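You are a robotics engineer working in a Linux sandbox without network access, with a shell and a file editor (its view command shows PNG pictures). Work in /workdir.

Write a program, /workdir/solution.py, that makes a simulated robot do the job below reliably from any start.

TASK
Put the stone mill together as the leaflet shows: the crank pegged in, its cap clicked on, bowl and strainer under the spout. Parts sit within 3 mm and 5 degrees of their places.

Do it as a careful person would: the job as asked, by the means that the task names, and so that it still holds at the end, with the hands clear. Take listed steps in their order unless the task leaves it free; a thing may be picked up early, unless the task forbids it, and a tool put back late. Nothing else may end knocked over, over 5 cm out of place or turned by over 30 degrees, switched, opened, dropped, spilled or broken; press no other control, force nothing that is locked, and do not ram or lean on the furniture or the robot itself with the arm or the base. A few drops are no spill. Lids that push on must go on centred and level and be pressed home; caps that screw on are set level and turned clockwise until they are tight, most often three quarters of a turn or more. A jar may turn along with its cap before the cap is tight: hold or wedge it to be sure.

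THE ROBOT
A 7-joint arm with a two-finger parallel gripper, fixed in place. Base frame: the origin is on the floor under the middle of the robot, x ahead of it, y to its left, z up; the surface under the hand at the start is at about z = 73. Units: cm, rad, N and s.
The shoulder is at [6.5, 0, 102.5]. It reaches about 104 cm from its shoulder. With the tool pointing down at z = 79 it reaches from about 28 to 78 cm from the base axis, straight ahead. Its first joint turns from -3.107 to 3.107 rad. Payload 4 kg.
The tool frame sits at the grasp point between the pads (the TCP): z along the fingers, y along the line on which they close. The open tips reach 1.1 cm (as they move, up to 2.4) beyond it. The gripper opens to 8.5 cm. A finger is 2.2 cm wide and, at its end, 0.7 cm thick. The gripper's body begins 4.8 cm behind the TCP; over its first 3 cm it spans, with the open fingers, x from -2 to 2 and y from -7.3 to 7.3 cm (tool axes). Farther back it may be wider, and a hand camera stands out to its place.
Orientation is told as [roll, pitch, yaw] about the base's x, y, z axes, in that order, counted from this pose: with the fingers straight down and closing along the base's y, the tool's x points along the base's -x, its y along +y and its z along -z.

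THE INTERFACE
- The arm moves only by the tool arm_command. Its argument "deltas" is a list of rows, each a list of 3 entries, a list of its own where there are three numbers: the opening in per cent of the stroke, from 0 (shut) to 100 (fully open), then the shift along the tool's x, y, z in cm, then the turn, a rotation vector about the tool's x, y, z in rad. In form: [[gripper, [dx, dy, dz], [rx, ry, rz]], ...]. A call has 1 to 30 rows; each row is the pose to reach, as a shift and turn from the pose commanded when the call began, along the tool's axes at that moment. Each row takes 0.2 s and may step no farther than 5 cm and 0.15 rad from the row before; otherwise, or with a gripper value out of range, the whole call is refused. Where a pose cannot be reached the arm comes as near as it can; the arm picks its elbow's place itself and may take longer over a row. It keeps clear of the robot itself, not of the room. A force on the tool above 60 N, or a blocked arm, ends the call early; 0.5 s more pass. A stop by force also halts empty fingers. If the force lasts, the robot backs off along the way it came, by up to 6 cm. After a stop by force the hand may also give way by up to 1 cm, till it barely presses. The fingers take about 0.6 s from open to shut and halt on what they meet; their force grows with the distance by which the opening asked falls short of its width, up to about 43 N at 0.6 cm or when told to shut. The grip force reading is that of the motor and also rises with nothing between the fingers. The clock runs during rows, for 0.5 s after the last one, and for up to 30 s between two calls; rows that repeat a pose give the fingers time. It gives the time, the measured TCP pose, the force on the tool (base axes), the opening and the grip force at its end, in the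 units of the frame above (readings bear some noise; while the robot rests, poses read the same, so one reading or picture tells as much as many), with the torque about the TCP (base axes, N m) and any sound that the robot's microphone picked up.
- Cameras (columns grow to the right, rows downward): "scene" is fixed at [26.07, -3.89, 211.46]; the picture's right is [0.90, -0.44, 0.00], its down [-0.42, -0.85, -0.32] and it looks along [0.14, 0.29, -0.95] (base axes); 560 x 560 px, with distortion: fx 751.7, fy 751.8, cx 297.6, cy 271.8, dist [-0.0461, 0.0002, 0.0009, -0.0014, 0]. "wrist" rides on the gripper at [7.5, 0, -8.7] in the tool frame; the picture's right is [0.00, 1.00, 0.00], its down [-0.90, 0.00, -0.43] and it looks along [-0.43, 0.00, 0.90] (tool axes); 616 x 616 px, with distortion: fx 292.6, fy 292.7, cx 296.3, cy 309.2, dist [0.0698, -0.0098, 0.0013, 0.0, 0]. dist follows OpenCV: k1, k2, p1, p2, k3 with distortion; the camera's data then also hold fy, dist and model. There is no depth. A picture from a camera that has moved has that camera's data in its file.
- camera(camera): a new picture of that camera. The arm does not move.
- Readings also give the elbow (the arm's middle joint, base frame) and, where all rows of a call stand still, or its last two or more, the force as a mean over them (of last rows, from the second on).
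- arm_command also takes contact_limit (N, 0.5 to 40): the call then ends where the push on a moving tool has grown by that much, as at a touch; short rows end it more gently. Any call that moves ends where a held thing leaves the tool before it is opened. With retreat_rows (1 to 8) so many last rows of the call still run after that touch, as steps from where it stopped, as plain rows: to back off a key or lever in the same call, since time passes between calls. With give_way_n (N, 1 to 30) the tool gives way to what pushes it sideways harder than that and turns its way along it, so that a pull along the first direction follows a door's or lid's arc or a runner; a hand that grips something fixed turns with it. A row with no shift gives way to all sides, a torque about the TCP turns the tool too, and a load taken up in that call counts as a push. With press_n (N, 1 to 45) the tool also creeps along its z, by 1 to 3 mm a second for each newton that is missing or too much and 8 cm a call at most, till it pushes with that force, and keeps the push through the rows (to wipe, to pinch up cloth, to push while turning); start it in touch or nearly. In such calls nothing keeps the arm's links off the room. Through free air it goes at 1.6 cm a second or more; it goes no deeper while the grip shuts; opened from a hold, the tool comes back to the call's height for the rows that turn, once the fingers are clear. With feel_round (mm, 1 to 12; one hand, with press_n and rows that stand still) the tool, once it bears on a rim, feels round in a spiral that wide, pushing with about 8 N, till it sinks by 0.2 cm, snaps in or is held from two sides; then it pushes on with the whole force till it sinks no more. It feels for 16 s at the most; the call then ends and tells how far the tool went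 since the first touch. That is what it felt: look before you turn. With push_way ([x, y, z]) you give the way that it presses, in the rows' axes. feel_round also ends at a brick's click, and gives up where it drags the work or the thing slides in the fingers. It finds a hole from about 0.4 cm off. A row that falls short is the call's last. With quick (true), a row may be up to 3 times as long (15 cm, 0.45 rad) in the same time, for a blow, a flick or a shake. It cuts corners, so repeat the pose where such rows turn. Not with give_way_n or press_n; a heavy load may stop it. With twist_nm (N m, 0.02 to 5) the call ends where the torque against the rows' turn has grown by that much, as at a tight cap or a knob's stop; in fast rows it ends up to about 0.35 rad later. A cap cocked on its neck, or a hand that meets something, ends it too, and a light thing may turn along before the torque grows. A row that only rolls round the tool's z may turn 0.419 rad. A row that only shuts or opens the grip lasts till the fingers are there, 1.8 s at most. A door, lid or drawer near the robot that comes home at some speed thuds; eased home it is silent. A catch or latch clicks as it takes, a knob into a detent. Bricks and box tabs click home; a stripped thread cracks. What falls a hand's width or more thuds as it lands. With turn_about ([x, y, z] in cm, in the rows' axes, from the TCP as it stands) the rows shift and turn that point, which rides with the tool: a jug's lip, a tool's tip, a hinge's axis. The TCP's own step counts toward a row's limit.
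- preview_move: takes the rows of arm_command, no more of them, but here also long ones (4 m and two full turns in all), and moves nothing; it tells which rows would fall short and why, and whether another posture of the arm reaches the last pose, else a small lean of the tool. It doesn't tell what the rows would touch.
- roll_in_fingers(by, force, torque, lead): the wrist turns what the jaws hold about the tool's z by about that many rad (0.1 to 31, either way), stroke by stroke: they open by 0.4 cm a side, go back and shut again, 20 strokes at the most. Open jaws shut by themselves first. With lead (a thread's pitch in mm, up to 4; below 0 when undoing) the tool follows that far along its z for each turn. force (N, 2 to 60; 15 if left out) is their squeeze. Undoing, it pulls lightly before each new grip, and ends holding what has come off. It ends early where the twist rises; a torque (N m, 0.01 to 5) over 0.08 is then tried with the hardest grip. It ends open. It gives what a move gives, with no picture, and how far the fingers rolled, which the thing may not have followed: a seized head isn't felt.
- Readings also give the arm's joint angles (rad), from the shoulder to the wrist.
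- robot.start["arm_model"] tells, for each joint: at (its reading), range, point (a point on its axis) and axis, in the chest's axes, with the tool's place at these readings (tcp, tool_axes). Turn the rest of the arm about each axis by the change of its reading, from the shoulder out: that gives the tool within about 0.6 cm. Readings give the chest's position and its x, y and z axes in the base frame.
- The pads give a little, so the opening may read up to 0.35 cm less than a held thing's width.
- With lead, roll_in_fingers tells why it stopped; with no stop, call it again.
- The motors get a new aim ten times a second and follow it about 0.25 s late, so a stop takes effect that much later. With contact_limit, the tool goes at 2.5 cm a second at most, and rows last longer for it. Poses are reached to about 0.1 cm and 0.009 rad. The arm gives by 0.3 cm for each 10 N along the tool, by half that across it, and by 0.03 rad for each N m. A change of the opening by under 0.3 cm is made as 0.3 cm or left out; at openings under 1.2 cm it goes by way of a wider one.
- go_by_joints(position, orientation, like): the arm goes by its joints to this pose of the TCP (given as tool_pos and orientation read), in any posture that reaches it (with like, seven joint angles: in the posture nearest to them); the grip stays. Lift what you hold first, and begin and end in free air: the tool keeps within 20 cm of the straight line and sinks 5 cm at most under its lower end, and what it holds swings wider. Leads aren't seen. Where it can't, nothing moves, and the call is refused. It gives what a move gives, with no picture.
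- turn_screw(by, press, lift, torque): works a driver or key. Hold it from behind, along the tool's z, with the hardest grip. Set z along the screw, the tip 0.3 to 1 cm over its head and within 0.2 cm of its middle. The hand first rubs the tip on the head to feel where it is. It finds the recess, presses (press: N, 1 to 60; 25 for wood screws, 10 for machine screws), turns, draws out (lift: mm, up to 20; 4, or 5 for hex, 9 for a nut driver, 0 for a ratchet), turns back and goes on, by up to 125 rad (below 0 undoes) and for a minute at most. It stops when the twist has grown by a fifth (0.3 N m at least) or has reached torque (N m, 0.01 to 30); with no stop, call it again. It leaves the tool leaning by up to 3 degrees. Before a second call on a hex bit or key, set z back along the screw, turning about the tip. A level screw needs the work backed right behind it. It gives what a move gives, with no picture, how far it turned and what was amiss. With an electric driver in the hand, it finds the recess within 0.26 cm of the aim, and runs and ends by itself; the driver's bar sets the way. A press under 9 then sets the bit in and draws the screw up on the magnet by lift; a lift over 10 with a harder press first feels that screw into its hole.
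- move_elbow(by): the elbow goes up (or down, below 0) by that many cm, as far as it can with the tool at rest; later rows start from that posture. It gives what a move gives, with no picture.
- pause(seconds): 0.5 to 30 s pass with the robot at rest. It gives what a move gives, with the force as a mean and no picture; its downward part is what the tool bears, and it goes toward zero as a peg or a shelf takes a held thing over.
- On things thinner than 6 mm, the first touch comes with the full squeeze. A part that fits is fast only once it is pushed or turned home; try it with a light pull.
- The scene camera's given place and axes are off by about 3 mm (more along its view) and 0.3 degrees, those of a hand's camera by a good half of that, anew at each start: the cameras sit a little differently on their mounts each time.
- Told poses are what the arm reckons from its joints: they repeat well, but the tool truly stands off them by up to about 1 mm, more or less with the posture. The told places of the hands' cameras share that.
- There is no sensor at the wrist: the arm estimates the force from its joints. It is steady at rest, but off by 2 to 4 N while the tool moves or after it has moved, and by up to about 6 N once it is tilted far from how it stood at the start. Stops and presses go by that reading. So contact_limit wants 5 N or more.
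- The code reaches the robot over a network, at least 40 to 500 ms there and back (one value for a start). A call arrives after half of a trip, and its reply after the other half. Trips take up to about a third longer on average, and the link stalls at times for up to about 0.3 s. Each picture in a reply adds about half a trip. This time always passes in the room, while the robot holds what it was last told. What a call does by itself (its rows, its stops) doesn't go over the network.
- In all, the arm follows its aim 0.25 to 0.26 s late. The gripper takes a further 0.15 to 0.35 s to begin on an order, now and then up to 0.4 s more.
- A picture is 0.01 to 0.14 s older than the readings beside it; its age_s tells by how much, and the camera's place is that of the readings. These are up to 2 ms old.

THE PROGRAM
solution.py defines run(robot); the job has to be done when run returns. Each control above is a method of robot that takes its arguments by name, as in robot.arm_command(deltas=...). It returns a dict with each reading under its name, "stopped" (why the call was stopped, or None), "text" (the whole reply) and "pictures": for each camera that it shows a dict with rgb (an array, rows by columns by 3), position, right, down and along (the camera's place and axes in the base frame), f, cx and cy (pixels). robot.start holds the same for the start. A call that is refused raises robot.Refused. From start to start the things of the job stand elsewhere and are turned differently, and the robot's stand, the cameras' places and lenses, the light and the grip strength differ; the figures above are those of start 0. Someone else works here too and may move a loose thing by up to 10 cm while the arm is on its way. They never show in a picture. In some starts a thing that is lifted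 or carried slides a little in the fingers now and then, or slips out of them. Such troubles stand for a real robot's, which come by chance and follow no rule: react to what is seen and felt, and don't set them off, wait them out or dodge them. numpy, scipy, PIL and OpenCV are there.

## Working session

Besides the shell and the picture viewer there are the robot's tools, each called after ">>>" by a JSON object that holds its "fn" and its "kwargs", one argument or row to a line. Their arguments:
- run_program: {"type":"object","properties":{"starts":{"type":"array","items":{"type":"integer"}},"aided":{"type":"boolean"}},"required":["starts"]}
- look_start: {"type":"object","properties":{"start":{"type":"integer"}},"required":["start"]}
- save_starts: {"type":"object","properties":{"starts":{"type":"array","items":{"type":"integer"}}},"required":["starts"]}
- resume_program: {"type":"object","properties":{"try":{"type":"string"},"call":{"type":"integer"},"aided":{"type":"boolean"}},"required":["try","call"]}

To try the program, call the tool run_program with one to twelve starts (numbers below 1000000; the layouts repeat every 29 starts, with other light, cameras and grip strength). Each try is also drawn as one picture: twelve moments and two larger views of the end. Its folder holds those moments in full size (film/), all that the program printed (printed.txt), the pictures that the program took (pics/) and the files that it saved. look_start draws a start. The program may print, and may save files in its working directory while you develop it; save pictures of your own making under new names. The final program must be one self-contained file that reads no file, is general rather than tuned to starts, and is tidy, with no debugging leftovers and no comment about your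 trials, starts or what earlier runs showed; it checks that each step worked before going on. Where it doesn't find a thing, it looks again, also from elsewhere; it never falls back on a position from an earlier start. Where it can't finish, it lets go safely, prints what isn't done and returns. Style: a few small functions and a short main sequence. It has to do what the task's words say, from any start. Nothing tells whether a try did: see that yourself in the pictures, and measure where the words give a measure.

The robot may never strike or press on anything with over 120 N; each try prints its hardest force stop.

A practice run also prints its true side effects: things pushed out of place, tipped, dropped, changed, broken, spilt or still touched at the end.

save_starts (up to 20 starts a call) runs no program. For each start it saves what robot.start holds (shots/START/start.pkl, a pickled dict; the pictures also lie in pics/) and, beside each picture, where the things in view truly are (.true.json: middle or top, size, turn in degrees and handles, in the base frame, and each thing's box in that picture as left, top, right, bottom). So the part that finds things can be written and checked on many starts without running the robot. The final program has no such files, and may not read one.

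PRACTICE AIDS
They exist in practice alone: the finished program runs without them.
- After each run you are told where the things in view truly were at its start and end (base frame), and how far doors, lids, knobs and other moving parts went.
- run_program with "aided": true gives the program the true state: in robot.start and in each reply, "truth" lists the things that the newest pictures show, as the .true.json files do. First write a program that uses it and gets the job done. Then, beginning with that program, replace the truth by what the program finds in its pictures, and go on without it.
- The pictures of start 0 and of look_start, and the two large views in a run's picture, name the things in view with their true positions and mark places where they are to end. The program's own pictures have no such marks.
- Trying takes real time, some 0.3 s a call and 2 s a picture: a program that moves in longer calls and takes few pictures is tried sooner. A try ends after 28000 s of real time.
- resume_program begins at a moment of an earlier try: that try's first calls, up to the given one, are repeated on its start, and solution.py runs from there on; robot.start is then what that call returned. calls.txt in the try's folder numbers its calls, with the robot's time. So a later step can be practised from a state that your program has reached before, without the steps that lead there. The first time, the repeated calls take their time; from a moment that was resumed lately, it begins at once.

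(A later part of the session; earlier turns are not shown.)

```bash
cd /workdir; cat src/f_plan.py
```

```text
# ---------------------------------------------------------------- planning grasps and ways

LEANS = np.radians([0, 10, -10, 20, -20, 30, -30])
BOWL_SLOPE = 0.16
CLEARANCE = 2.5
DRAGGING = 2.0

# pose: the part's, turned to suit. grasp: the tool in the part's frame. target: where to set it down, or None to mount it.
Plan = namedtuple("Plan", "cost pose grasp width target", defaults=[None] * 4)
NO_PLAN = Plan(np.inf)


def cheapest(plans):
    return min(plans, key=lambda plan: plan.cost, default=NO_PLAN)


def pinch(point, yaw, lean, width):
    """The tool pose that has the ends of the pads at this point."""
    return hand(point, yaw, lean) * Pose(UP * (0.5 - tip_reach(width)))


def mounting_grasps(part):
    """Ways to hold a part so that it can go into its place."""
    def at(x, y, yaw, lean):
        return pinch([x, y, part.tips + 0.5 + 0.61 * abs(np.sin(lean))], yaw, lean, part.width)

    if part.name == "stone":
        x = (5 - part.width / 2) * (1 if part is STONE_BY_RIM else -1)
        return [at(x, 0, side * np.pi / 2, 0) for side in (-1, 1)]
    if part.name == "bowl":
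        return [at(0, 4 * side, 0, lean).turned(-side * BOWL_SLOPE * X, np.array([0, 4 * side, 3.2]))
                for side in (-1, 1) for lean in LEANS]
    x = {"crank": -2.2, "strainer": 6.0}.get(part.name, 0)
    return [at(x, 0, yaw, lean) for yaw in (0, np.pi)[:1 + (part.name not in ROUND)] for lean in LEANS]


def turning_grasps(part):
    """Ways to hold a part by its waist from any side, each with the width between the fingers."""
    waist = UP * part.waist
    sides = [(0, part.width), (np.pi / 2, 1.9)][:1 + (part.name == "crank")]
    return [(pinch(waist, yaw, lean, width).turned(roll * X, waist), width)
            for roll, width in sides for yaw in (0, np.pi) for lean in around(48)]


def opening_for(width):
    return min(OPEN, max(width + 1.6, 2.4))


def effort(bench, relief, tool, width, rise):
    """How awkward it is to have the tool here on a part this wide; endless if it cannot be."""
    joints = tool.R[2, 2] < -0.35 and abs(tool.R[2, 1]) < 0.3 and posture(tool + UP * rise) and posture(tool)
    if not joints:
        return np.inf
    pads, links, rest = map(tool, gripper_points(round(opening_for(width), 1)))
    pads = np.vstack([pads, tool(gripper_points(round(width, 1))[0])])
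    if (max(relief.sunk(pads, 0.25) + 0.05, relief.sunk(links, 0.25) + 0.3, relief.sunk(rest, 0.75) + 0.5) > 0
            or bench.fouls_wall(rest) or bench.fouls_wall(rest + UP * 10)):
        return np.inf
    crowding = sum(np.clip(relief.sunk(points, margin) + room, 0, 1)
                   for points, margin, room in ((pads, 0.75, 0.1), (links, 0.75, 1), (links, 2.0, 0), (rest, 2.0, 2)))
    span, wrist_radius = span_to(tool + UP * rise), np.hypot(*(tool(-HAND * UP) - SHOULDER)[:2])
    strain = 0.1 * joints[6] ** 2 + 0.3 * joints[4] ** 2 + 0.3 * max(0, span - 70) + 0.3 * max(0, 26 - wrist_radius)
    return crowding + strain + 1.5 * (np.pi - tool.tilt)


def overload(tool):
    """The cost of holding the stone with the tool here. Far out, the shoulder cannot bear it."""
    return 0.4 * max(0, to_polar(tool)[0] - 64) ** 2


def best_stone_place(bench, relief, part, grasp):
    """The stone may go on turned, to spare the shoulder, if it can then be turned home."""
    plans = []
    for sense in (1, -1):
        for angle in around(24)[:13]:
            pose = bench.place_of(part) * upright([0, 0, 0], sense * angle)
            if effort(bench, relief, pose * grasp, part.width, 0) == np.inf:
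                break
            cost = effort(bench, relief, pose * grasp, part.width, part.depth + 1) + overload(pose * grasp)
            plans.append(Plan(cost + angle + (angle > 0), pose))
    return cheapest(plans)


def best_place(bench, relief, part, grasp):
    """The easiest turn of a part in its place for this grasp."""
    if part is PART["stone"]:
        return best_stone_place(bench, relief, part, grasp)
    rise = part.depth + 1 if part.way[2] else 0
    return cheapest(Plan(effort(bench, relief, pose * grasp, part.width, rise), pose)
                    for pose in equivalents(part.name, bench.place_of(part)))


def plan_mounting(bench, relief, part):
    """The grasp that serves best both where the part lies and where it goes."""
    best, poses = NO_PLAN, equivalents(part.name, bench.poses[part.name], flips=True)
    for grasp in mounting_grasps(part):
        taking = cheapest(Plan(effort(bench, relief, pose * grasp, part.width, 1), pose, grasp, part.width)
                          for pose in poses)
        if taking.cost < best.cost:
            blind = grasp.R[0, 0] * {"crank": -1, "strainer": 1}.get(part.name, 0) > 0
            cost = taking.cost + 3 * blind + best_place(bench, relief, part, grasp).cost
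            best = cheapest([best, taking._replace(cost=cost)])
    return best


def ways_to_lift(bench, relief, part, pose):
    """The easiest form of each turning grasp, drawn up where the pads would meet the table."""
    plans, poses = [], equivalents(part.name, pose, flips=True)
    for grasp, width in turning_grasps(part):
        options = []
        for each in poses:
            tool = each * grasp
            if tool.R[2, 2] < -0.35 and abs(tool.R[2, 1]) < 0.3:
                pads = tool(gripper_points(round(width, 1))[0])
                lift = max(0, relief.sunk(pads, 0.25) + 0.12)
                if pads[:, 2].min() + lift < each(UP * part.waist)[2] - 0.25:
                    tool += UP * lift
                    options.append(Plan(effort(bench, relief, tool, width, 3), each, each.inv() * tool, width))
        plans.append(cheapest(options))
    return [plan for plan in plans if plan.cost < np.inf]


def free_spots(bench, relief, near):
    """A few open places on the table that the arm reaches well."""
    spots = table_grid(1.0, radius=68)
    room = np.minimum(map_at(ndimage.distance_transform_edt(relief.heights < TABLE + 0.05) * CELL, spots),
                      bench.depth(spots) - 3)
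    appeal = (room.clip(None, 11) - 0.03 * np.linalg.norm(spots - near, axis=1)
              - 0.3 * (abs(np.hypot(*(spots - SHOULDER)[:, :2].T) - 52) - 8).clip(0))
    chosen = []
    for _ in range(3):
        chosen.append(spots[appeal.argmax()])
        appeal[np.linalg.norm(spots - chosen[-1], axis=1) < 10] = -np.inf
    return chosen


def ways_down(bench, relief, plans, rests, spots):
    """The plans with each target at which their grasp can set the part down, easiest first."""
    targets = [(upright(spot, yaw) * rest, 0.5 * rank) for rank, spot in enumerate(spots)
               for rest in rests for yaw in around(16)]
    found = [cheapest(plan._replace(target=target, cost=plan.cost + extra
                                    + effort(bench, relief, target * plan.grasp + UP * 0.1, plan.width, 3))
                      for plan in plans) for target, extra in targets]
    return sorted((plan for plan in found if plan.cost < np.inf), key=lambda plan: plan.cost)


def plan_righting(bench, relief, part):
    """A move that stands the part up in an open place, or else one after which that can be done."""
    pose, rests = bench.poses[part.name], resting_poses(part.name)
    spots, plans = free_spots(bench, relief, pose.p), ways_to_lift(bench, relief, part, pose)
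    direct = cheapest(ways_down(bench, relief, plans, rests[:1], spots))
    if direct.cost < np.inf:
        return direct
    for plan in ways_down(bench, relief, plans, rests[1:], spots):
        if ways_down(bench, relief, ways_to_lift(bench, relief, part, plan.target), rests[:1], spots[:1]):
            return plan
    return NO_PLAN


def slides(relief, start):
    """The straight shifts toward the robot along which the stone meets nothing."""
    shifts = []
    for bearing in to_polar(start)[1] + np.radians(range(-75, 76, 15)):
        track = -heading(bearing) * np.arange(1.5, 17, 1.5)[:, None]
        clear = relief.sunk(ring(5, TABLE + 0.05, *start.p[:2]) + track[:, None], 0.75) < 0
        shifts += list(track[np.logical_and.accumulate(clear)])
    return shifts


def plan_dragging(bench, relief, part):
    """The open fingers hook behind the stone to draw it nearer, in two moves if need be. target is the shift."""
    def outlook(pose):
        lifting = min(effort(bench, relief, pose * grasp, part.width, 1) + overload(pose * grasp)
                      for grasp in mounting_grasps(part))
        return min([lifting] + [DRAGGING + 1 + overload(pose + 0.8 * shift) for shift in slides(relief, pose)])

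    stone, best = bench.poses["stone"], NO_PLAN
    for cost, shift in sorted(((outlook(stone + shift) + 0.05 * np.linalg.norm(shift), shift)
                               for shift in slides(relief, stone)), key=lambda pair: pair[0]):
        for lean in np.radians(range(0, 50, 5)) if DRAGGING + cost < best.cost else ():
            behind = upright(stone.p, np.arctan2(-shift[1], -shift[0]))
            tool = behind * hand([5.3, 0, 5.3], 0, lean) * Pose([1.1, 0, 2 - tip_reach(5)])
            hooking = np.mean([effort(bench, relief, tool + shift * k, 3.4, 2) for k in (0, 0.5, 1)])
            best = cheapest([best, Plan(DRAGGING + cost + hooking, stone, stone.inv() * tool, 3.4, shift)])
    return best


def route(bench, relief, start, goal, points, stride):
    """Poses that take the tool round the base to the goal, with these points of its frame clear of everything."""
    a, b = to_polar(start), to_polar(goal)
    change = abs(b - a)
    count = int(max(np.hypot(change[0], change[1] * max(a[0], b[0])) / 2.2, (change[1] + change[3:].sum()) / 0.1)) + 2
    even, options = np.linspace(0, 1, count), []
    late, early = even ** 3, 1 - (1 - even) ** 3
    for swinging, turning, dip in ((even, even, 0), (even, late, 0), (even, early, 0), (late, even, 0),
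                                   (early, even, 0), (even, even, 8), (even, even, 16)):
        track = a + (b - a) * np.c_[even, swinging, even, turning, turning, turning]
        track[:, 0] -= dip * np.sin(np.pi * even)
        lifts = [relief.sunk(from_polar(*place)(points), 2.0) + CLEARANCE for place in track]
        floor = ndimage.maximum_filter1d(track[:, 2] + np.clip(lifts, 0, None), 3)
        track[:, 2] = np.minimum(np.maximum.accumulate(floor), np.maximum.accumulate(floor[::-1])[::-1])
        poses = [within_reach(from_polar(*place)) for place in track]
        faults = sum(bench.fouls_wall(pose(points)) + (not posture(pose)) for pose in poses)
        options.append((20 * faults + 0.3 * track[:, 2].max() + 0.1 * dip + (turning is not swinging), poses))
    poses = [start] + min(options, key=lambda option: option[0])[1] + [goal]
    return [within_reach(pose) for pair in zip(poses, poses[1:]) for pose in between(*pair, stride)]
```

```bash
cd /workdir; cat src/g_steps.py
```

```text
# ---------------------------------------------------------------- looking round

def travel(arm, bench, goal, name=None):
    """Goes to the goal over everything, with the named part in the fingers if there is one."""
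    points = list(gripper_points(round(arm.width if arm.held else arm.opening, 1)))
    if arm.held:
        points.append(arm.held(corners(name)[::3]))
    relief = bench.relief(without=name if arm.held else None)
    if not arm.follow(route(bench, relief, arm.pose, goal, np.vstack(points), 1.2 if name == "stone" else 3.0)):
        raise Trouble("the arm was stopped on its way")
    arm.raise_elbow()


def overhead(arm, bench, azimuth, radius, z):
    """The tool pose in which the wrist camera looks straight down from about this place."""
    spot = SHOULDER * X + np.clip(radius, 32, 72) * heading(min(azimuth, MAST_AZIMUTH)) + UP * z
    along = bench.table.R @ Y * np.sign(bench.table.inv()(spot)[1])
    spot -= along * max(0, 17 - bench.inboard(spot))
    tool = hand([0, 0, 0], to_polar(Pose(spot))[1], np.radians(25))
    tool += spot - tool(arm.mount.p)
    return tool + UP * max(0, bench.relief().sunk(tool(np.vstack(gripper_points(OPEN))), 2.0) + 5)


def look_from(arm, bench, places, name=None):
    views = []
    for place in places:
        travel(arm, bench, overhead(arm, bench, *place), name)
        views.append(arm.look())
    return views


def survey_places(bench, round_number):
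    """Camera places over the whole work area; they differ from round to round."""
    turn, out = 0.2 * np.sin(2 * round_number), 6 * (round_number % 3)
    return [(bench.azimuth + turn + aside, radius + out, 117) for aside, radius in
            ((0, 36), (0.5, 36), (-0.6, 36), (-0.35, 58), (0.3, 58))]


def places_round(point):
    radius, azimuth = to_polar(Pose(point))[:2]
    azimuth = min(azimuth, MAST_AZIMUTH - 8 / radius)
    return [(azimuth + aside / radius, radius + out, TABLE + 37) for aside, out in ((-8, -10), (0, 2), (8, -10))]


def survey(arm, bench):
    """Finds the table, the wrist camera's true place and every thing of the job."""
    eye = eye_of(arm.robot.start["pictures"]["scene"])
    bench.azimuth = to_polar(eye * Pose(UP * (TABLE - eye.p[2]) / eye.R[2, 2]))[1] + 0.1
    places, shots = survey_places(bench, 0), []
    if (excess := to_polar(arm.pose)[1] - MAST_AZIMUTH + 0.2) > 0:
        arm.follow([arm.pose.turned(-UP * angle, SHOULDER) for angle in np.linspace(0, excess, 14)])
    with suppress(arm.robot.Refused):
        arm.swing(overhead(arm, bench, *places[0]))
    for place in places[:3]:
        travel(arm, bench, overhead(arm, bench, *place))
        shots.append((arm.picture(), arm.pose))
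    arm.mount = calibrate([picture for picture, _ in shots], arm.mount, arm.width)
    views = [View(picture, tool, arm.mount, arm.width) for picture, tool in shots]
    bench.table, bench.half_length = find_table(views)
    views += look_from(arm, bench, places[3:])
    for number, least in enumerate((LIKELY, (LIKELY + FOUND) / 2, FOUND, FOUND)):
        if number:
            views += look_from(arm, bench, survey_places(bench, number))
        if not (missing := detect_all(bench, views, least)):
            break
    else:
        raise Failure("these were not found: " + ", ".join(missing))
    bench.site = bench.poses["bed"]
    bench.ground = map_clutter(bench, views)


def search(arm, bench, name, holding=None):
    """Finds a thing again: round where it last was, then ever more widely. Returns the views taken."""
    near, views = bench.poses[name](middle(name)), []
    for number, places in enumerate([places_round(near)] + [survey_places(bench, k) for k in range(3)]):
        views += look_from(arm, bench, places, holding)
        match = detect(bench, views, name, *((near, 22) if number == 0 else ()))
        if name in PART and (placed := in_place(bench, views, PART[name])).score > max(match.score, LIKELY):
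            match = placed
        if match.score > (LIKELY if number == 0 else FOUND):
            bench.move(name, match.pose)
            bench.lost.discard(name)
            return views
    raise Failure("the %s was not found again" % name)


# ---------------------------------------------------------------- measuring at close range

# How far each part of the mill may be shifted and turned from its seat.
PLAY = {"bed": [0.15, 0.15, 0.06, 0.001, 0.001, 0.005], "stone": [0.12, 0.12, 0.005, 0.001, 0.001, 0.05],
        "crank": [0.15, 0.15, 0.02, 0.005, 0.005, 0.02], "spindle": [0.08, 0.08, 0.03, 0.01, 0.01, 0],
        "bush": [0.07, 0.07, 0.03, 0, 0, 0], "bowl": [0.15, 0.15, 0.03, 0, 0, 0]}


def measure_mill(bench, views, name):
    """Measures the bed and each part on it up to the named one. Tells whether that one was seen."""
    if name != "bed":
        measure_mill(bench, views, PART[name].parent)
    starts = [bench.site if name == "bed" else bench.place_of(PART[name])]
    if name == "stone":
        last, centred = bench.poses[name], starts[0].p
        starts = [upright(p, last.yaw) for p in ([*last.p[:2], centred[2]], centred)]
    reaches = (4, 3, 2, 2) if name == "bed" else (8, 5, 3, 2, 2)
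    match = best_of(judge(views, name, start, bench.solids(without=name), PLAY[name], reaches) for start in starts)
    if match.score > FOUND:
        bench.move(name, match.pose)
    return match.score > FOUND


def measure_held(arm, bench, view, part):
    """Measures how the part sits in the fingers, where it may have slid."""
    pads = view.tool(UP * (tip_reach(part.width) - 1))
    x, y, z = view.tool.R.T

    def attempt(shift, turn):
        pose = (view.tool * arm.held).turned(turn * y, pads) + shift
        slack = [np.r_[move, 0, 0, 0] for move in (0.15 * x, 0.05 * y, 0.15 * z)]
        slack += [np.r_[np.cross(axis, pose.p - pads), axis] for axis in (0.01 * x, 0.04 * y, 0.01 * z)]
        return judge([view], part.name, pose, bench.solids(without=part.name), slack)

    match = attempt(0 * z, 0)
    if match.score < LIKELY:
        slid = best_of(attempt(along * z + across * x, turn) for along, across, turn in
                       ((0.5, 0, 0), (1, 0, 0), (-0.5, 0, 0), (0, 0.5, 0), (0, -0.5, 0),
                        (0, 0, 0.15), (0, 0, -0.15), (0.3, 0, 0.3), (0.3, 0, -0.3)))
        match = slid if slid.score > match.score + 0.05 else match
    if match.score > FOUND / 2:
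        arm.held = view.tool.inv() * match.pose
    bench.poses[part.name] = view.tool * arm.held
    return match.score > FOUND / 2


def in_place(bench, views, part):
    """Fits a part in its place, which it may fall short of."""
    measure_mill(bench, views, part.parent)
    place = bench.place_of(part)
    way = place.R @ part.way
    slack = [np.r_[move, 0, 0, 0] for move in (0.08 * X, 0.08 * Y, 0.04 * UP, 0.3 * way)]
    slack += [np.r_[0, 0, 0, turn] for turn in (0.01 * X, 0.01 * Y, 0.03 * UP)]
    return first_or_best((judge(views, part.name, place + shift, bench.solids(without=part.name), slack)
                          for shift in [0 * way, -0.6 * way, *ring(0.2, 0, count=4)]), CERTAIN)


def misfit(bench, part):
    """How far a part is short of its place, beside it, and tilted or turned from it."""
    pose, place = bench.poses[part.name], bench.place_of(part)
    offs = [place.inv() * each for each in equivalents(part.name, pose, flips=True)]
    off = min(offs, key=lambda each: each.tilt)
    angle = off.tilt if part.name in ROUND else np.linalg.norm(turn_of(off.R))
    return -off.p @ part.way, np.linalg.norm(np.cross(off.p, part.way)), angle


def entered(bench, part):
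    short, beside, _ = misfit(bench, part)
    return short < part.depth - 0.3 and beside < 0.4 and bench.poses[part.name].R[2, 2] ** 2 > 0.98


def seated(arm, bench, part):
    if part.name == "cap":
        return arm.clicked
    short, beside, angle = misfit(bench, part)
    return short < (0.18 if part.name == "crank" else 0.28) and beside < 0.3 and angle < 0.075


def review(arm, bench):
    """Looks at the mill from three sides, and strikes off the parts that have left their places."""
    views = look_from(arm, bench, places_round(bench.poses["bed"](5 * X)))
    for name, later in UNSECURED.items():
        if name in bench.mounted and later not in bench.mounted:
            match = in_place(bench, views, PART[name])
            bench.move(name, match.pose)
            if match.score < FOUND / 2:
                bench.lost.add(name)
            if name in bench.lost or not seated(arm, bench, PART[name]):
                bench.mounted.remove(name)


# ---------------------------------------------------------------- handling parts

def make_plan(bench, part):
    relief = bench.relief(without=part.name)
    plan = plan_mounting(bench, relief, part)
    if part.name == "stone" and not entered(bench, part):
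        lifting = overload(plan.pose * plan.grasp) + 1 if plan.pose else np.inf
        if lifting > DRAGGING + 1:
            plan = cheapest([plan._replace(cost=lifting), plan_dragging(bench, relief, part)])
    elif plan.cost == np.inf and part.waist:
        plan = plan_righting(bench, relief, part)
    if plan.cost == np.inf:
        raise Trouble("the fingers cannot get at it")
    return plan


def over(plan, name, room):
    """The plan's grasp, raised till the finger tips are this far above the part."""
    tool = plan.pose * plan.grasp
    tips = tool(gripper_points(round(plan.width, 1))[0])[:, 2].min()
    return within_reach(tool + UP * (plan.pose(corners(name))[:, 2].max() + room - tips))


def approach(arm, bench, part):
    """Hovers over the part, measures it, and returns the plan for it as it lies."""
    for _ in range(3):
        plan = make_plan(bench, part)
        arm.opening = OPEN
        travel(arm, bench, over(plan, part.name, 2.5))
        views = [arm.look()]
        match = first_or_best((refit(bench, views, part.name, plan.pose + shift, 0.5)
                               for shift in [0 * UP, *ring(0.8, 0, count=6)]), LIKELY)
        if match.score < FOUND:
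            raise Trouble("it is not where it was")
        bench.poses[part.name] = match.pose
        if apart(part.name, match.pose, plan.pose) < 0.8:
            return plan._replace(pose=match.pose)
    raise Trouble("it could not be measured")


def lower_onto(arm, plan, name, shift):
    """Brings the open fingers down round the part. Returns how far above the planned grasp they stopped."""
    goal = plan.pose * plan.grasp + shift
    arm.opening = opening_for(plan.width)
    arm.line(over(plan, name, 0.6) + shift)
    if not arm.line(goal, 0.4, contact_limit=10):
        arm.line(arm.pose + UP * 0.15)
    short = arm.pose.p[2] - goal.p[2]
    if short > (1.0 if name == "stone" else 0.5):
        raise Trouble("the fingers met something")
    return short


def take(arm, part, plan):
    """Grips the part. On the stone, the inner finger goes down the middle of the feed hole."""
    goal, shift = plan.pose * plan.grasp, np.zeros(3)
    if part.name == "stone":
        shift = plan.pose.R @ X * np.sign(plan.grasp.p[0]) * ((opening_for(part.width) - part.width) / 2 - 0.13)
    goal += UP * lower_onto(arm, plan, part.name, shift)
    arm.opening = 0
    arm.line(goal)
    arm.grip(0)
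    if abs(arm.width - plan.width) > 0.5:
        raise Trouble("the fingers did not close on it")
    arm.held = Pose([*goal.p[:2], arm.pose.p[2]], goal.R).inv() * plan.pose


def drag(arm, bench, plan):
    lower_onto(arm, plan, "stone", 0 * UP)
    arm.line(arm.pose + (plan.target + 1.4 * unit(plan.target)), 0.4, contact_limit=30)
    bench.poses["stone"] = plan.pose + plan.target
    arm.line(arm.pose + -unit(plan.target))


def release(arm, bench, part):
    """Opens the fingers and lifts them off the part."""
    if arm.held:
        bench.move(part.name, arm.pose * arm.held)
    arm.grip(arm.width + (0.4 if part.name == "stone" else 1.4))
    arm.line(within_reach(arm.pose + UP * 5))


def set_down(arm, bench, part, target):
    travel(arm, bench, target * arm.held.inv() + UP * 2, part.name)
    measure_held(arm, bench, arm.look(), part)
    goal = target * arm.held.inv()
    arm.line(goal + UP * 0.5)
    arm.line(goal + UP * -0.25, 0.1, contact_limit=5)
    release(arm, bench, part)
    bench.poses[part.name] = target


def standing_off(bench, part, gap):
    """The shift from a part's place to where it is this far from going in. Bowl and strainer clear the spout."""
    outward = bench.poses["bed"].R @ X * (2 + gap) * (part.name in DISHES)
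    return outward - bench.poses[part.parent].R @ part.way * (part.depth + gap)


def carry_to_mill(arm, bench, part):
    """Brings the held part near its place. Tells whether the mill is seen where it was."""
    place = best_place(bench, bench.relief(without=part.name), part, arm.held.inv())
    if not place.pose:
        raise Trouble("it cannot go in as it is held")
    gap = 4 if part.name == "cap" else 2
    travel(arm, bench, place.pose * arm.held.inv() + standing_off(bench, part, gap), part.name)
    bench.poses[part.name] = arm.pose * arm.held
    return measure_mill(bench, [arm.look()], "bed")


def aim(arm, bench, part):
    """Measures the held part and the mill. Returns the tool pose at which the part is in its place."""
    view = arm.look()
    if not measure_held(arm, bench, view, part):
        raise Trouble("it is not in the fingers as it should be")
    measure_mill(bench, [view], part.parent)
    pose, place = bench.poses[part.name], bench.place_of(part)
    if part.name in ROUND + ("stone",):
        place = place * upright([0, 0, 0], (place.inv() * pose).yaw)
    return (place * SAG.inv() if part.name == "crank" else place) * arm.held.inv()


def push_in(arm, bench, part, goal):
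    """Pushes the held part toward its place and tells whether it got there. The crank is rocked so as not to jam."""
    way = bench.poses[part.parent].R @ part.way
    arm.line(goal + way * 0.3, 0.15, contact_limit=5 if part.name in DISHES else 8)
    short = (goal.p - arm.pose.p) @ way
    if part.name == "crank" and short < part.depth - 0.5:
        crank = arm.pose * arm.held
        arm.press(way, 12, [arm.pose.turned(0.03 * np.sin(2 * phase) * crank.R @ Y, crank([2.5, 0, 1]))
                            for phase in around(16)])
    elif short > 0.3 and part.name not in DISHES + ("cap",):
        arm.press(way, 12)
    measure_held(arm, bench, arm.look(), part)
    return misfit(bench, part)[0] < 0.45 or seated(arm, bench, part)


def steer_stone(arm, bench):
    """Turns and shifts the held stone on its pin till it is centred, with its socket away from the spout.

    It is swayed to and fro meanwhile, so that friction does not hold it back.
    """
    for _ in range(3):
        bench.move("stone", arm.pose * arm.held)
        measure_mill(bench, [arm.look()], "stone")
        pose, place = bench.poses["stone"], bench.place_of(PART["stone"])
        arm.held = arm.pose.inv() * pose
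        angle, shift = wrap(place.yaw - pose.yaw), (place.p - pose.p) * (X + Y)
        if abs(angle) < 0.01 and np.linalg.norm(shift) < 0.08:
            return
        if abs(to_polar(arm.pose)[5] + angle) > np.pi:
            angle -= 2 * np.pi * np.sign(angle)
        turns = np.r_[np.linspace(0, angle, int(abs(angle) / 0.07) + 2), angle + 0.04 * np.sin(around(12)), angle]
        arm.follow([arm.pose.turned(UP * turn, pose.p) + shift for turn in turns])


def click_cap(arm):
    """Presses the cap ever harder until it is heard to snap on, or the crank gives way. Then eases off."""
    start = arm.pose
    for force in (13, 17, 22, 28):
        if not arm.clicked and start.p[2] - arm.pose.p[2] < 0.8:
            arm.press(-UP, force)
    arm.press(-UP, 3)


def insert(arm, bench, part):
    """Carries the held part to the mill and puts it in. Where it meets a rim, it is tried a little to each side."""
    if not carry_to_mill(arm, bench, part):
        views = search(arm, bench, "bed", part.name)
        bench.site = bench.poses["bed"]
        measure_mill(bench, views, part.parent)
        carry_to_mill(arm, bench, part)
    for ahead, aside in 0.13 * np.array([(0, 0), (1, 0), (-1, 0), (0, 1), (0, -1), (2, 0), (-2, 0)]):
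        for _ in range(4):
            before, goal = arm.pose, aim(arm, bench, part)
            arm.line(within_reach(goal + standing_off(bench, part, 0.5)))
            if np.linalg.norm(arm.pose.p - before.p) < 0.2:
                break
        way = bench.poses[part.parent].R @ part.way
        goal += ahead * np.cross(way, goal.R @ Y) + aside * goal.R @ Y
        arm.line(goal + way * -(part.depth + 0.4))
        if push_in(arm, bench, part, goal):
            return
        arm.line(goal + way * -(part.depth + 1.4), 0.5)
    raise Trouble("it does not go in")


def handle(arm, bench, part):
    """Does the next thing that brings a part nearer to its place."""
    plan = approach(arm, bench, part)
    if part.name == "stone" and plan.target is not None:
        return drag(arm, bench, plan)
    take(arm, part, plan)
    if plan.target is not None:
        return set_down(arm, bench, part, plan.target)
    if entered(bench, part):
        push_in(arm, bench, part, aim(arm, bench, part))
    else:
        arm.line(within_reach(arm.pose + UP * 2.5), 0.6)
        insert(arm, bench, part)
    if part.name == "stone":
        steer_stone(arm, bench)
    if part.name == "cap":
        click_cap(arm)
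    release(arm, bench, part)
    arm.grip(OPEN)
    match = in_place(bench, [arm.look()], part)
    if match.score < FOUND:
        raise Trouble("it is not in its place")
    bench.poses[part.name] = match.pose


def let_go(arm, bench, part):
    """Frees the hand; a part that is not yet on the mill is first set down in an open place."""
    if arm.held:
        bench.poses[part.name] = arm.pose * arm.held
    if arm.held and not entered(bench, part):
        relief = bench.relief(without=part.name)
        holding = [Plan(0, None, arm.held.inv(), arm.width)]
        plan = cheapest(ways_down(bench, relief, holding, resting_poses(part.name)[:1],
                                  free_spots(bench, relief, arm.pose.p)))
        if plan.target:
            with suppress(Trouble):
                set_down(arm, bench, part, plan.target)
    release(arm, bench, part)
    arm.grip(OPEN)


def centre_stone(arm, bench):
    """Work on the crank shifts and turns the stone within its play. This sets it right again."""
    for _ in range(3):
        with suppress(Trouble):
            arm.opening = OPEN
            travel(arm, bench, over(make_plan(bench, STONE_BY_RIM), "stone", 2.5))
            measure_mill(bench, [arm.look()], "stone")
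            _, beside, angle = misfit(bench, STONE_BY_RIM)
            if beside < 0.1 and angle < 0.02:
                return
            take(arm, STONE_BY_RIM, make_plan(bench, STONE_BY_RIM))
            steer_stone(arm, bench)
        release(arm, bench, STONE_BY_RIM)


def advance(arm, bench, part):
    """Does the next step for this part: finding it again, or handling it."""
    arm.clicked &= part.name == "cap"
    if part.name in bench.lost and not arm.clicked:
        search(arm, bench, part.name)
        return review(arm, bench)
    if not seated(arm, bench, part):
        handle(arm, bench, part)
    if seated(arm, bench, part):
        bench.mounted.add(part.name)
        if part.name == "cap":
            centre_stone(arm, bench)
        if not bench.to_do():
            review(arm, bench)


def run(robot):
    arm, bench, steps = Arm(robot), Bench(), Counter()
    try:
        survey(arm, bench)
        while bench.to_do():
            part = bench.to_do()[0]
            steps[part.name] += 1
            if steps[part.name] > 20:
                raise Failure("the %s could not be put in its place" % part.name)
            try:
                advance(arm, bench, part)
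            except (Trouble, robot.Refused) as trouble:
                print("%s: %s" % (part.name, trouble))
                let_go(arm, bench, part)
                bench.lost.add(part.name)
        print("The mill is put together.")
    except (Failure, Trouble, robot.Refused) as failure:
        print("Stopped, as %s. Not done: %s." % (failure, ", ".join(part.name for part in bench.to_do())))
```

```bash
cd /workdir; cat dev/snap.py dev/logged.py dev/inject.py dev/build.sh dev/lg.sh dev/env.py; ls runs | tail -20; W=200 dev/lg.sh 025_start44 0 400 | head -80
```

```text
from data import *
def snap(run,t=None):
    """(bench, views up to time t, last look record)"""
    D=pickle.load(open(f'/workdir/runs/{run}/looks.pkl','rb')); files=sorted(glob.glob(f'/workdir/runs/{run}/pics/*_wrist.png'),key=lambda f:int(os.path.basename(f).split('_')[0]))[1:]
    L=[(l,f) for l,f in zip(D['looks'],files) if t is None or l['t']<=t+.6]
    b=Bench(); b.table=Pose(*D['table']); b.half_length=D['half']; b.azimuth=D['azimuth']; b.ground=D['ground'].astype('f4'); l=L[-1][0]
    b.poses={n:Pose(*p) for n,p in l['poses'].items()}; b.mounted|=set(l.get('seats',())); b.site=Pose(*l['site']) if 'site' in l else b.poses.get('bed')
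    def view(k):
        l,f=L[k]; d=json.load(open(f[:-4]+'.json')); d['rgb']=cv2.imread(f)[:,:,::-1]
        return View(d,Pose(*l['tool']),Pose(*D['mount']),l['width'])
    return b,view,l


import time as _time
SHORT={'mill bed':'bed','bronze bush':'bush','pivot pin':'pin','upper millstone':'stone','crank arm':'crank','locking peg':'peg','crank spindle':'spindle','crank grip':'grip','bean hopper':'hopper','soy milk bowl':'bowl','strainer':'strainer','spindle cap':'cap','peg block':'block'}
LIMIT=1000; TRACE=[]; LOG=[]; IMS=[]; TRUE={}; ARM=[]; VIEWS=[]
def note(*a): LOG.append('%5.0f '%(ARM[0].reply['time_s'] if ARM else 0)+' '.join(('%.2f'%x if isinstance(x,float) else str(x)) for x in a))
def terr(n,pose):
    t=TRUE.get(n)
    if not t or pose is None: return ''
    return 'err %s tilt %d'%(pose(middle(n))-t['centre'],t['tilt'])+(' yaw %.0f'%np.degrees(wrap(pose.yaw-np.radians(t['yaw']))) if n not in ROUND else '')
KNOWN=('time_s','tool_pos','orientation','ft_force','ft_torque','grip_width','gripper_force','joint angles','elbow','chest position','chest axes',"joints allow a turn about the tool's z of",'truth','mean force','stops so far')
_note=Arm.note
def anote(self,reply):
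    ARM[:]=[self]; self.reply=reply
    odd=[re.sub(r'(\d\.\d\d)\d+',r'\1',l)[:150] for l in reply['text'].split('\n') if l and not l.startswith(KNOWN) and 'picture' not in l and '.png' not in l]
    odd=[l.replace('the force on the tool changed by as much as was asked','contact').split('; the commanded')[0] for l in odd]
    if odd and reply['time_s']>0: note('    !',odd,'F',np.array(reply['ft_force']),'z %.1f'%reply['tool_pos'][2],'w',reply['grip_width'])
    TRACE.append('%d %.1f %s F %s T %s w %.2f %s'%(len(TRACE),reply['time_s'],np.array(reply['tool_pos']),np.array(reply['ft_force']),np.array(reply['ft_torque']),reply['grip_width'],odd or '')+' q %s'%np.array(reply['joint angles']))
    if reply['time_s']>LIMIT: raise Failure('dev time limit')
    _note(self,reply)
Arm.note=anote
class Spy:
    def __init__(s,r): s.r=r
    def __getattr__(s,k): return getattr(s.r,k)
    def camera(s,**k):
        reply=s.r.camera(**k)
        for t in reply.get('truth') or []:
            if t['name'] in SHORT: TRUE[SHORT[t['name']]]=t
        return reply
def wrapfn(name,after):
    f=globals()[name]
    def g(*a,**k):
        r=f(*a,**k); after(r,*a,**k); return r
    globals()[name]=g
def pic(view,n,pose,bench,label):
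    if pose is not None: IMS.append(show(view,SHAPES[n],pose,220,bench.solids(without=n),'%s %s %.0f'%(label,n,ARM[0].reply['time_s'])))
LAST={}
wrapfn('judge',lambda r,views,n,*a,**k: LAST.__setitem__(n,max(r.score,LAST.get(n,0))))
def score(n): return 's%.2f'%LAST.pop(n,-1)
def nearest(views,pose): return min(views,key=lambda v:np.linalg.norm(v.project(pose.p)-[300,220]))
def a_detect(r,bench,views,n,*a):
    LAST.clear()
    if r.score<.6 or len(views)!=5 or r.pose.tilt>.05: note('detect',n,r.pose,r.score,terr(n,r.pose)); r.pose and pic(nearest(views,r.pose),n,r.pose,bench,'det')
wrapfn('detect',a_detect)
def a_refit(r,bench,views,n,pose,shift):
    if len(views)==1 and shift==.5 and (r.score>.45 or LAST.get('v') is not views): LAST.clear(); LAST['v']=views; note('  hover',n,r.pose,r.score,'moved %.2f'%apart(n,pose,r.pose),terr(n,r.pose)); pic(views[0],n,r.pose,bench,'hov')
wrapfn('refit',a_refit)
wrapfn('make_plan',lambda r,bench,part: note('plan',part.name,r.cost,'lean %.0f'%np.degrees(np.pi-(r.pose*r.grasp).tilt),'target',r.target,'q',np.array(ARM[0].reply['joint angles'])))
def a_take(r,arm,part,plan): note('  took',part.name,'w',arm.width,'short %.2f'%(arm.pose.p-(plan.pose*plan.grasp).p)[2]); LAST['held']=arm.held
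wrapfn('take',a_take)
def a_held(r,arm,bench,view,part):
    d=LAST.get('held',arm.held); LAST['held']=arm.held; n=part.name
    note('  held',n,score(n),'slid',arm.held(UP*part.tips)-d(UP*part.tips),np.degrees(turn_of(arm.held.R@d.R.T)).round(1),'misfit',np.array(misfit(bench,part)) if part.parent in bench.poses else '',terr(n,bench.poses[n])); pic(view,n,bench.poses[n],bench,'held')
wrapfn('measure_held',a_held)
MILL=[]
def a_mill(r,bench,view,n): MILL.append(n+' '+score(n)+(' '+terr(n,bench.poses[n]) if TRUE else ''))
wrapfn('measure_mill',a_mill)
_aim=aim
def aim(*a):
    try: return _aim(*a)
    finally: note('    mill',' | '.join(MILL)); MILL.clear()
wrapfn('push_in',lambda r,arm,bench,part,goal: note('  pushed',part.name,r,'left %.2f'%((goal.p-arm.pose.p)@bench.poses[part.parent].R@part.way),'F',np.array(arm.reply['ft_force'])))
def a_place(r,bench,views,part):
    n=part.name; old=bench.poses[n]; bench.poses[n]=r.pose; note('  in_place',n,r.score,'misfit',np.array(misfit(bench,part)),terr(n,r.pose),' | '.join(MILL)); bench.poses[n]=old; MILL.clear(); LAST.clear(); pic(nearest(views,r.pose),n,r.pose,bench,'in')
wrapfn('in_place',a_place)
wrapfn('review',lambda r,arm,bench: note('  reviewed; to do',[p.name for p in bench.to_do()][:3],bench.lost))
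wrapfn('click_cap',lambda r,arm: note('  clicked',arm.clicked))
_raise=Arm.raise_elbow
def araise(self):
    q=self.reply['joint angles']; p=self.pose; _raise(self)
    if q is not self.reply['joint angles']: note('  elbow',np.array(q),np.array(self.reply['joint angles']),self.pose.p-p.p)
Arm.raise_elbow=araise
def rel():
    if not TRUE: return ''
    b=TRUE['bed']; y=np.radians(b['yaw']); o=upright(np.array(b['centre'])-5.5*heading(y),y).inv()
    return 'true %s y%.0f pin t%d'%(o(TRUE['stone']['centre'])[:2],np.degrees(wrap(np.radians(TRUE['stone']['yaw'])-y)),min(TRUE['pin']['tilt'],180-TRUE['pin']['tilt']))
def a_steer(r,arm,bench): note('  steered',np.array(misfit(bench,PART['stone'])),rel(),' | '.join(MILL)); MILL.clear()
wrapfn('steer_stone',a_steer); wrapfn('centre_stone',a_steer)
import pickle as _pickle
BENCH=[]; LOOKS=[]
_binit=Bench.__init__
def binit(self): _binit(self); BENCH[:]=[self]
Bench.__init__=binit
def flat(p): return p and (p.p,p.R)
_picture=Arm.picture
def apicture(self):
    r=_picture(self); b=BENCH[0]
    LOOKS.append(dict(t=self.reply['time_s'],tool=flat(self.pose),width=self.width,held=flat(self.held),poses={n:flat(p) for n,p in b.poses.items()},seats=[p.name for p in PARTS if p.name in b.mounted],site=flat(b.site),true=dict(TRUE)))
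    return r
Arm.picture=apicture
_print=print
def print(*a): note('##',*a); _print('%.0f'%ARM[0].reply['time_s'],*a)
_run=run
def run(robot):
    t0=_time.process_time()
    try: _run(Spy(robot))
    finally:
        note('cpu',_time.process_time()-t0)
        b=BENCH[0]; _pickle.dump(dict(looks=LOOKS,mount=flat(ARM[0].mount),table=flat(b.table),half=b.half_length,azimuth=b.azimuth,ground=b.ground.astype('f2'),poses={n:flat(p) for n,p in b.poses.items()}),open('looks.pkl','wb'))
        open('trace.txt','w').write('\n'.join(TRACE)+'\n')
        open('log.txt','w').write('\n'.join(LOG)+'\n')
        for k in range(0,len(IMS),40): cv2.imwrite('dbg%d.png'%(k//40),tile(IMS[k:k+40],8))
_insert=insert
def insert(arm,bench,part):
    if part.name in DROP:
        h,lean=DROP.pop(part.name); spot=free_spots(bench,bench.relief(without=part.name),arm.pose.p)[0]
        travel(arm,bench,hand(spot+UP*(h+4),to_polar(Pose(spot))[1]+(spot[0]*7%2-1),np.radians(lean)),part.name)
        arm.grip(OPEN); bench.poses[part.name]=Pose(spot)
        raise Trouble('injected drop')
    _insert(arm,bench,part)
#!/bin/bash
cd /workdir; cat src/*.py dev/draw.py dev/logged.py > solution.py
if [ -n "$1" ]; then cat dev/inject.py >> solution.py; echo "$1" >> solution.py; fi
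python3 -m py_compile solution.py
#!/bin/bash
# lg.sh RUN T0 T1 [regex]
awk -v a=$2 -v b=$3 '$1>=a && $1<=b' /workdir/runs/$1/log.txt | grep -E "${4:-.}" | sed -E 's/ +/ /g; s/tilt 0 //g; s/yaw -?0( |$)//g; s/0\.([0-9])/.\1/g; s/stopped in row/row/; s/the tool went since the first touch/went/' | cut -c1-${W:-210}
import glob,sys,pickle,os,time,json
sys.path.insert(0,'/workdir/dev')
exec(compile(''.join(open(f).read() for f in sorted(glob.glob('/workdir/src/*.py')))+open('/workdir/dev/draw.py').read(),'/workdir/dev/_all.py','exec'))
open('/workdir/dev/_all.py','w').write(''.join(open(f).read() for f in sorted(glob.glob('/workdir/src/*.py')))+open('/workdir/dev/draw.py').read())
from truth import truth
022_start65
024_start13
024_start2
024_start21
024_start27
024_start40
024_start44
024_start5
024_start56
024_start57
024_start8
025_start40
025_start42
025_start43
025_start44
025_start45
025_start46
025_start47
025_start48
resume.py
 28 plan bush .01 lean 0 target None q [ 1.14 .28 -.02 1.58 .02 .84 -.02]
 63 hover bush (16.75 35.26 73.01 yaw 73.4 tilt .3) .79 moved .03 err [-.05 -.14 .01] tilt 0
 70 took bush w 2.00 short .01
 78 held bush s.90 slid [ .08 .01 -.01] [0. .4 0. ] misfit [3.53 .11 .01] err [-.13 -.19 .03] tilt 1
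 78 mill bed s.84 err [-.11 -.18 .01] | bed s.82 err [-.11 -.18 .01] 
 81 held bush s.81 slid [ .02 0. -.03] [0. .1 0. ] misfit [1.89 .02 0. ] err [-.05 -.1 -.01] tilt 1
 81 mill bed s.79 err [-.08 -.16 .02] 
 89 held bush s.61 slid [.01 .01 0. ] [-0. .1 0. ] misfit [.03 .11 .01] err [-.04 -.18 .05] tilt 1
 89 pushed bush True left .03 F [-.7 .8 6. ]
 96 in_place bush .74 misfit [-.07 .13 0. ] err [-.09 -.23 -.05] bed s.81 err [-.11 -.2 .03] 
 96 plan pin .01 lean 0 target None q [ .87 .73 .11 1.19 -.07 1.23 -.06]
 101 hover pin (21.68 42.66 73.36 yaw 68.7 tilt .3) .72 moved .04 err [-.02 -.15 -.04] tilt 0
 108 took pin w 1.00 short .04
 114 held pin s.93 slid [.02 0. .04] [-.1 .2 0. ] misfit [4.12 .11 0. ] err [-.1 -.19 -.02] tilt 1
 114 mill bed s.87 err [-.11 -.18 .04] | bed s.87 err [-.11 -.18 .04] | bush s.67 err [-.06 -.14 .03] tilt 0
 118 held pin s.85 slid [-0. 0. .03] [-0. -0. -0.] misfit [2.7 .03 0. ] err [-.14 -.21 -.07] tilt 1
 118 mill bed s.87 err [-.1 -.17 .03] | bush s.88 err [-.04 -.14 .03] tilt 0
 127 held pin s.93 slid [-.01 -0. 0. ] [-0. .3 0. ] misfit [-.13 .08 .01] err [-.06 -.23 -.1 ] tilt 0
 127 pushed pin True left -.13 F [ .5 -1.2 3.7]
 133 in_place pin .84 misfit [.25 .06 0. ] err [ .04 -.1 .26] bed s.90 err [-.09 -.18 .02] | bush s.98 err [-.02 -.12 .01] tilt 0
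 133 plan stone 2.95 lean 15 target [-7.41 -5.11 -0. ] q [ .84 .72 .04 1.18 -.03 1.25 .16]
 140 hover stone (36.63 64.55 72.97 yaw 168.2 tilt .2) .95 moved .10 err [-.07 -.16 -.03] 
 152 plan stone 2.14 lean 0 target [-1.37 -.6 -0. ] q [ 1.3 1. .18 1.13 -.01 .79 -.59]
 155 hover stone (29.16 59.31 73.04 yaw 166.6 tilt .2) .99 moved .29 err [-.04 -.18 .04] yaw 1
 164 plan stone 2.11 lean 0 target [-1.16 -.96 -0. ] q [ 1.21 1.12 .17 .84 -.16 1.2 -.69]
 167 hover stone (27.64 58.50 73.04 yaw 167.3 tilt .4) .97 moved .31 err [-.05 -.18 .04] 
 176 plan stone 2.11 lean 0 target [-1.14 -.97 -0. ] q [ 1.22 1.1 .1 .87 -.1 1.18 -.43]
 178 hover stone (26.37 57.19 73.04 yaw 169.1 tilt .4) .98 moved .52 err [-.13 -.19 .04] 
 187 plan stone 2.09 lean 0 target [-.49 -1.42 -0. ] q [ 1.23 1.05 .09 .99 -.09 1.1 -.41]
 190 hover stone (25.01 55.95 73.05 yaw 169.7 tilt .4) .95 moved .41 err [ .01 -.13 .05] 
 199 plan stone 2.09 lean 0 target [-.48 -1.42 -0. ] q [ 1.24 1.03 -.01 1.04 .01 1.07 .01]
 202 hover stone (24.52 54.23 73.04 yaw 17.2 tilt .3) .97 moved .34 err [ .01 -.15 .04] 
 211 plan stone 2.09 lean 0 target [-.48 -1.42 -0. ] q [ 1.23 .98 -.02 1.14 .02 1.01 0. ]
 213 hover stone (23.94 52.48 73.06 yaw 17.4 tilt .3) .98 moved .37 err [ .03 -.11 .06] 
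 223 ## stone: the fingers cannot get at it
 240 detect stone (23.33 5.83 72.97 yaw 17.2 tilt .1) .96 err [-.07 -.18 -.03] 
 240 in_place stone .08 misfit [-.18 .07 .01] err [21.86 -8.87 11.62] yaw 139 bed s.80 err [-.14 -.14 .01] 
 258 in_place pin .86 misfit [.07 .02 0. ] err [-.04 -.16 .06] bed s.91 err [-.12 -.18 -0. ] | bush s.88 err [-.05 -.14 -.01] tilt 0
 258 reviewed; to do ['stone', 'crank', 'peg'] set()
 258 ## stone: the fingers cannot get at it
 275 detect stone (23.35 5.83 72.96 yaw 17.0 tilt .2) .97 err [-.06 -.18 -.04] 
 275 in_place stone .09 misfit [-.19 .05 .01] err [21.88 -8.91 11.61] yaw 139 bed s.81 err [-.12 -.15 .01] 
 293 in_place pin .85 misfit [-0. .03 0. ] err [-.03 -.14 -.01] bed s.93 err [-.12 -.18 0. ] | bush s.87 err [-.07 -.13 -.01] tilt 0
 293 reviewed; to do ['stone', 'crank', 'peg'] set()
 293 ## stone: the fingers cannot get at it
 309 detect stone (23.36 5.83 72.96 yaw 17.4 tilt .1) .97 err [-.05 -.17 -.04] 
 309 in_place stone .09 misfit [-.14 .02 .01] err [21.88 -8.92 11.66] yaw 139 bed s.80 err [-.11 -.15 .01] 
 327 in_place pin .85 misfit [.07 .03 0. ] err [-.05 -.15 .07] bed s.92 err [-.13 -.18 .01] | bush s.87 err [-.08 -.13 0. ] tilt 0
 327 reviewed; to do ['stone', 'crank', 'peg'] set()
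 327 ## stone: the fingers cannot get at it
 344 detect stone (23.33 5.83 72.94 yaw 17.2 tilt .1) .97 err [-.08 -.18 -.06] 
 344 in_place stone .09 misfit [-.17 .06 .02] err [21.87 -8.9 11.62] yaw 140 bed s.78 err [-.13 -.16 .01] 
 362 in_place pin .86 misfit [-.06 .08 .01] err [-.05 -.07 -.07] bed s.93 err [-.14 -.18 0. ] | bush s.93 err [-.09 -.14 -.01] tilt 0
 362 reviewed; to do ['stone', 'crank', 'peg'] set()
 362 ## stone: the fingers cannot get at it
 380 detect stone (23.35 5.82 72.96 yaw 17.0 tilt .1) .96 err [-.06 -.18 -.04] 
 380 in_place stone .09 misfit [-.19 .05 .02] err [21.89 -8.9 11.61] yaw 140 bed s.81 err [-.11 -.15 .01] 
 398 in_place pin .85 misfit [-.05 .09 .01] err [-.05 -.07 -.04] bed s.93 err [-.13 -.18 .01] | bush s.89 err [-.07 -.15 .01] tilt 0
 398 reviewed; to do ['stone', 'crank', 'peg'] set()
 398 ## stone: the fingers cannot get at it
```

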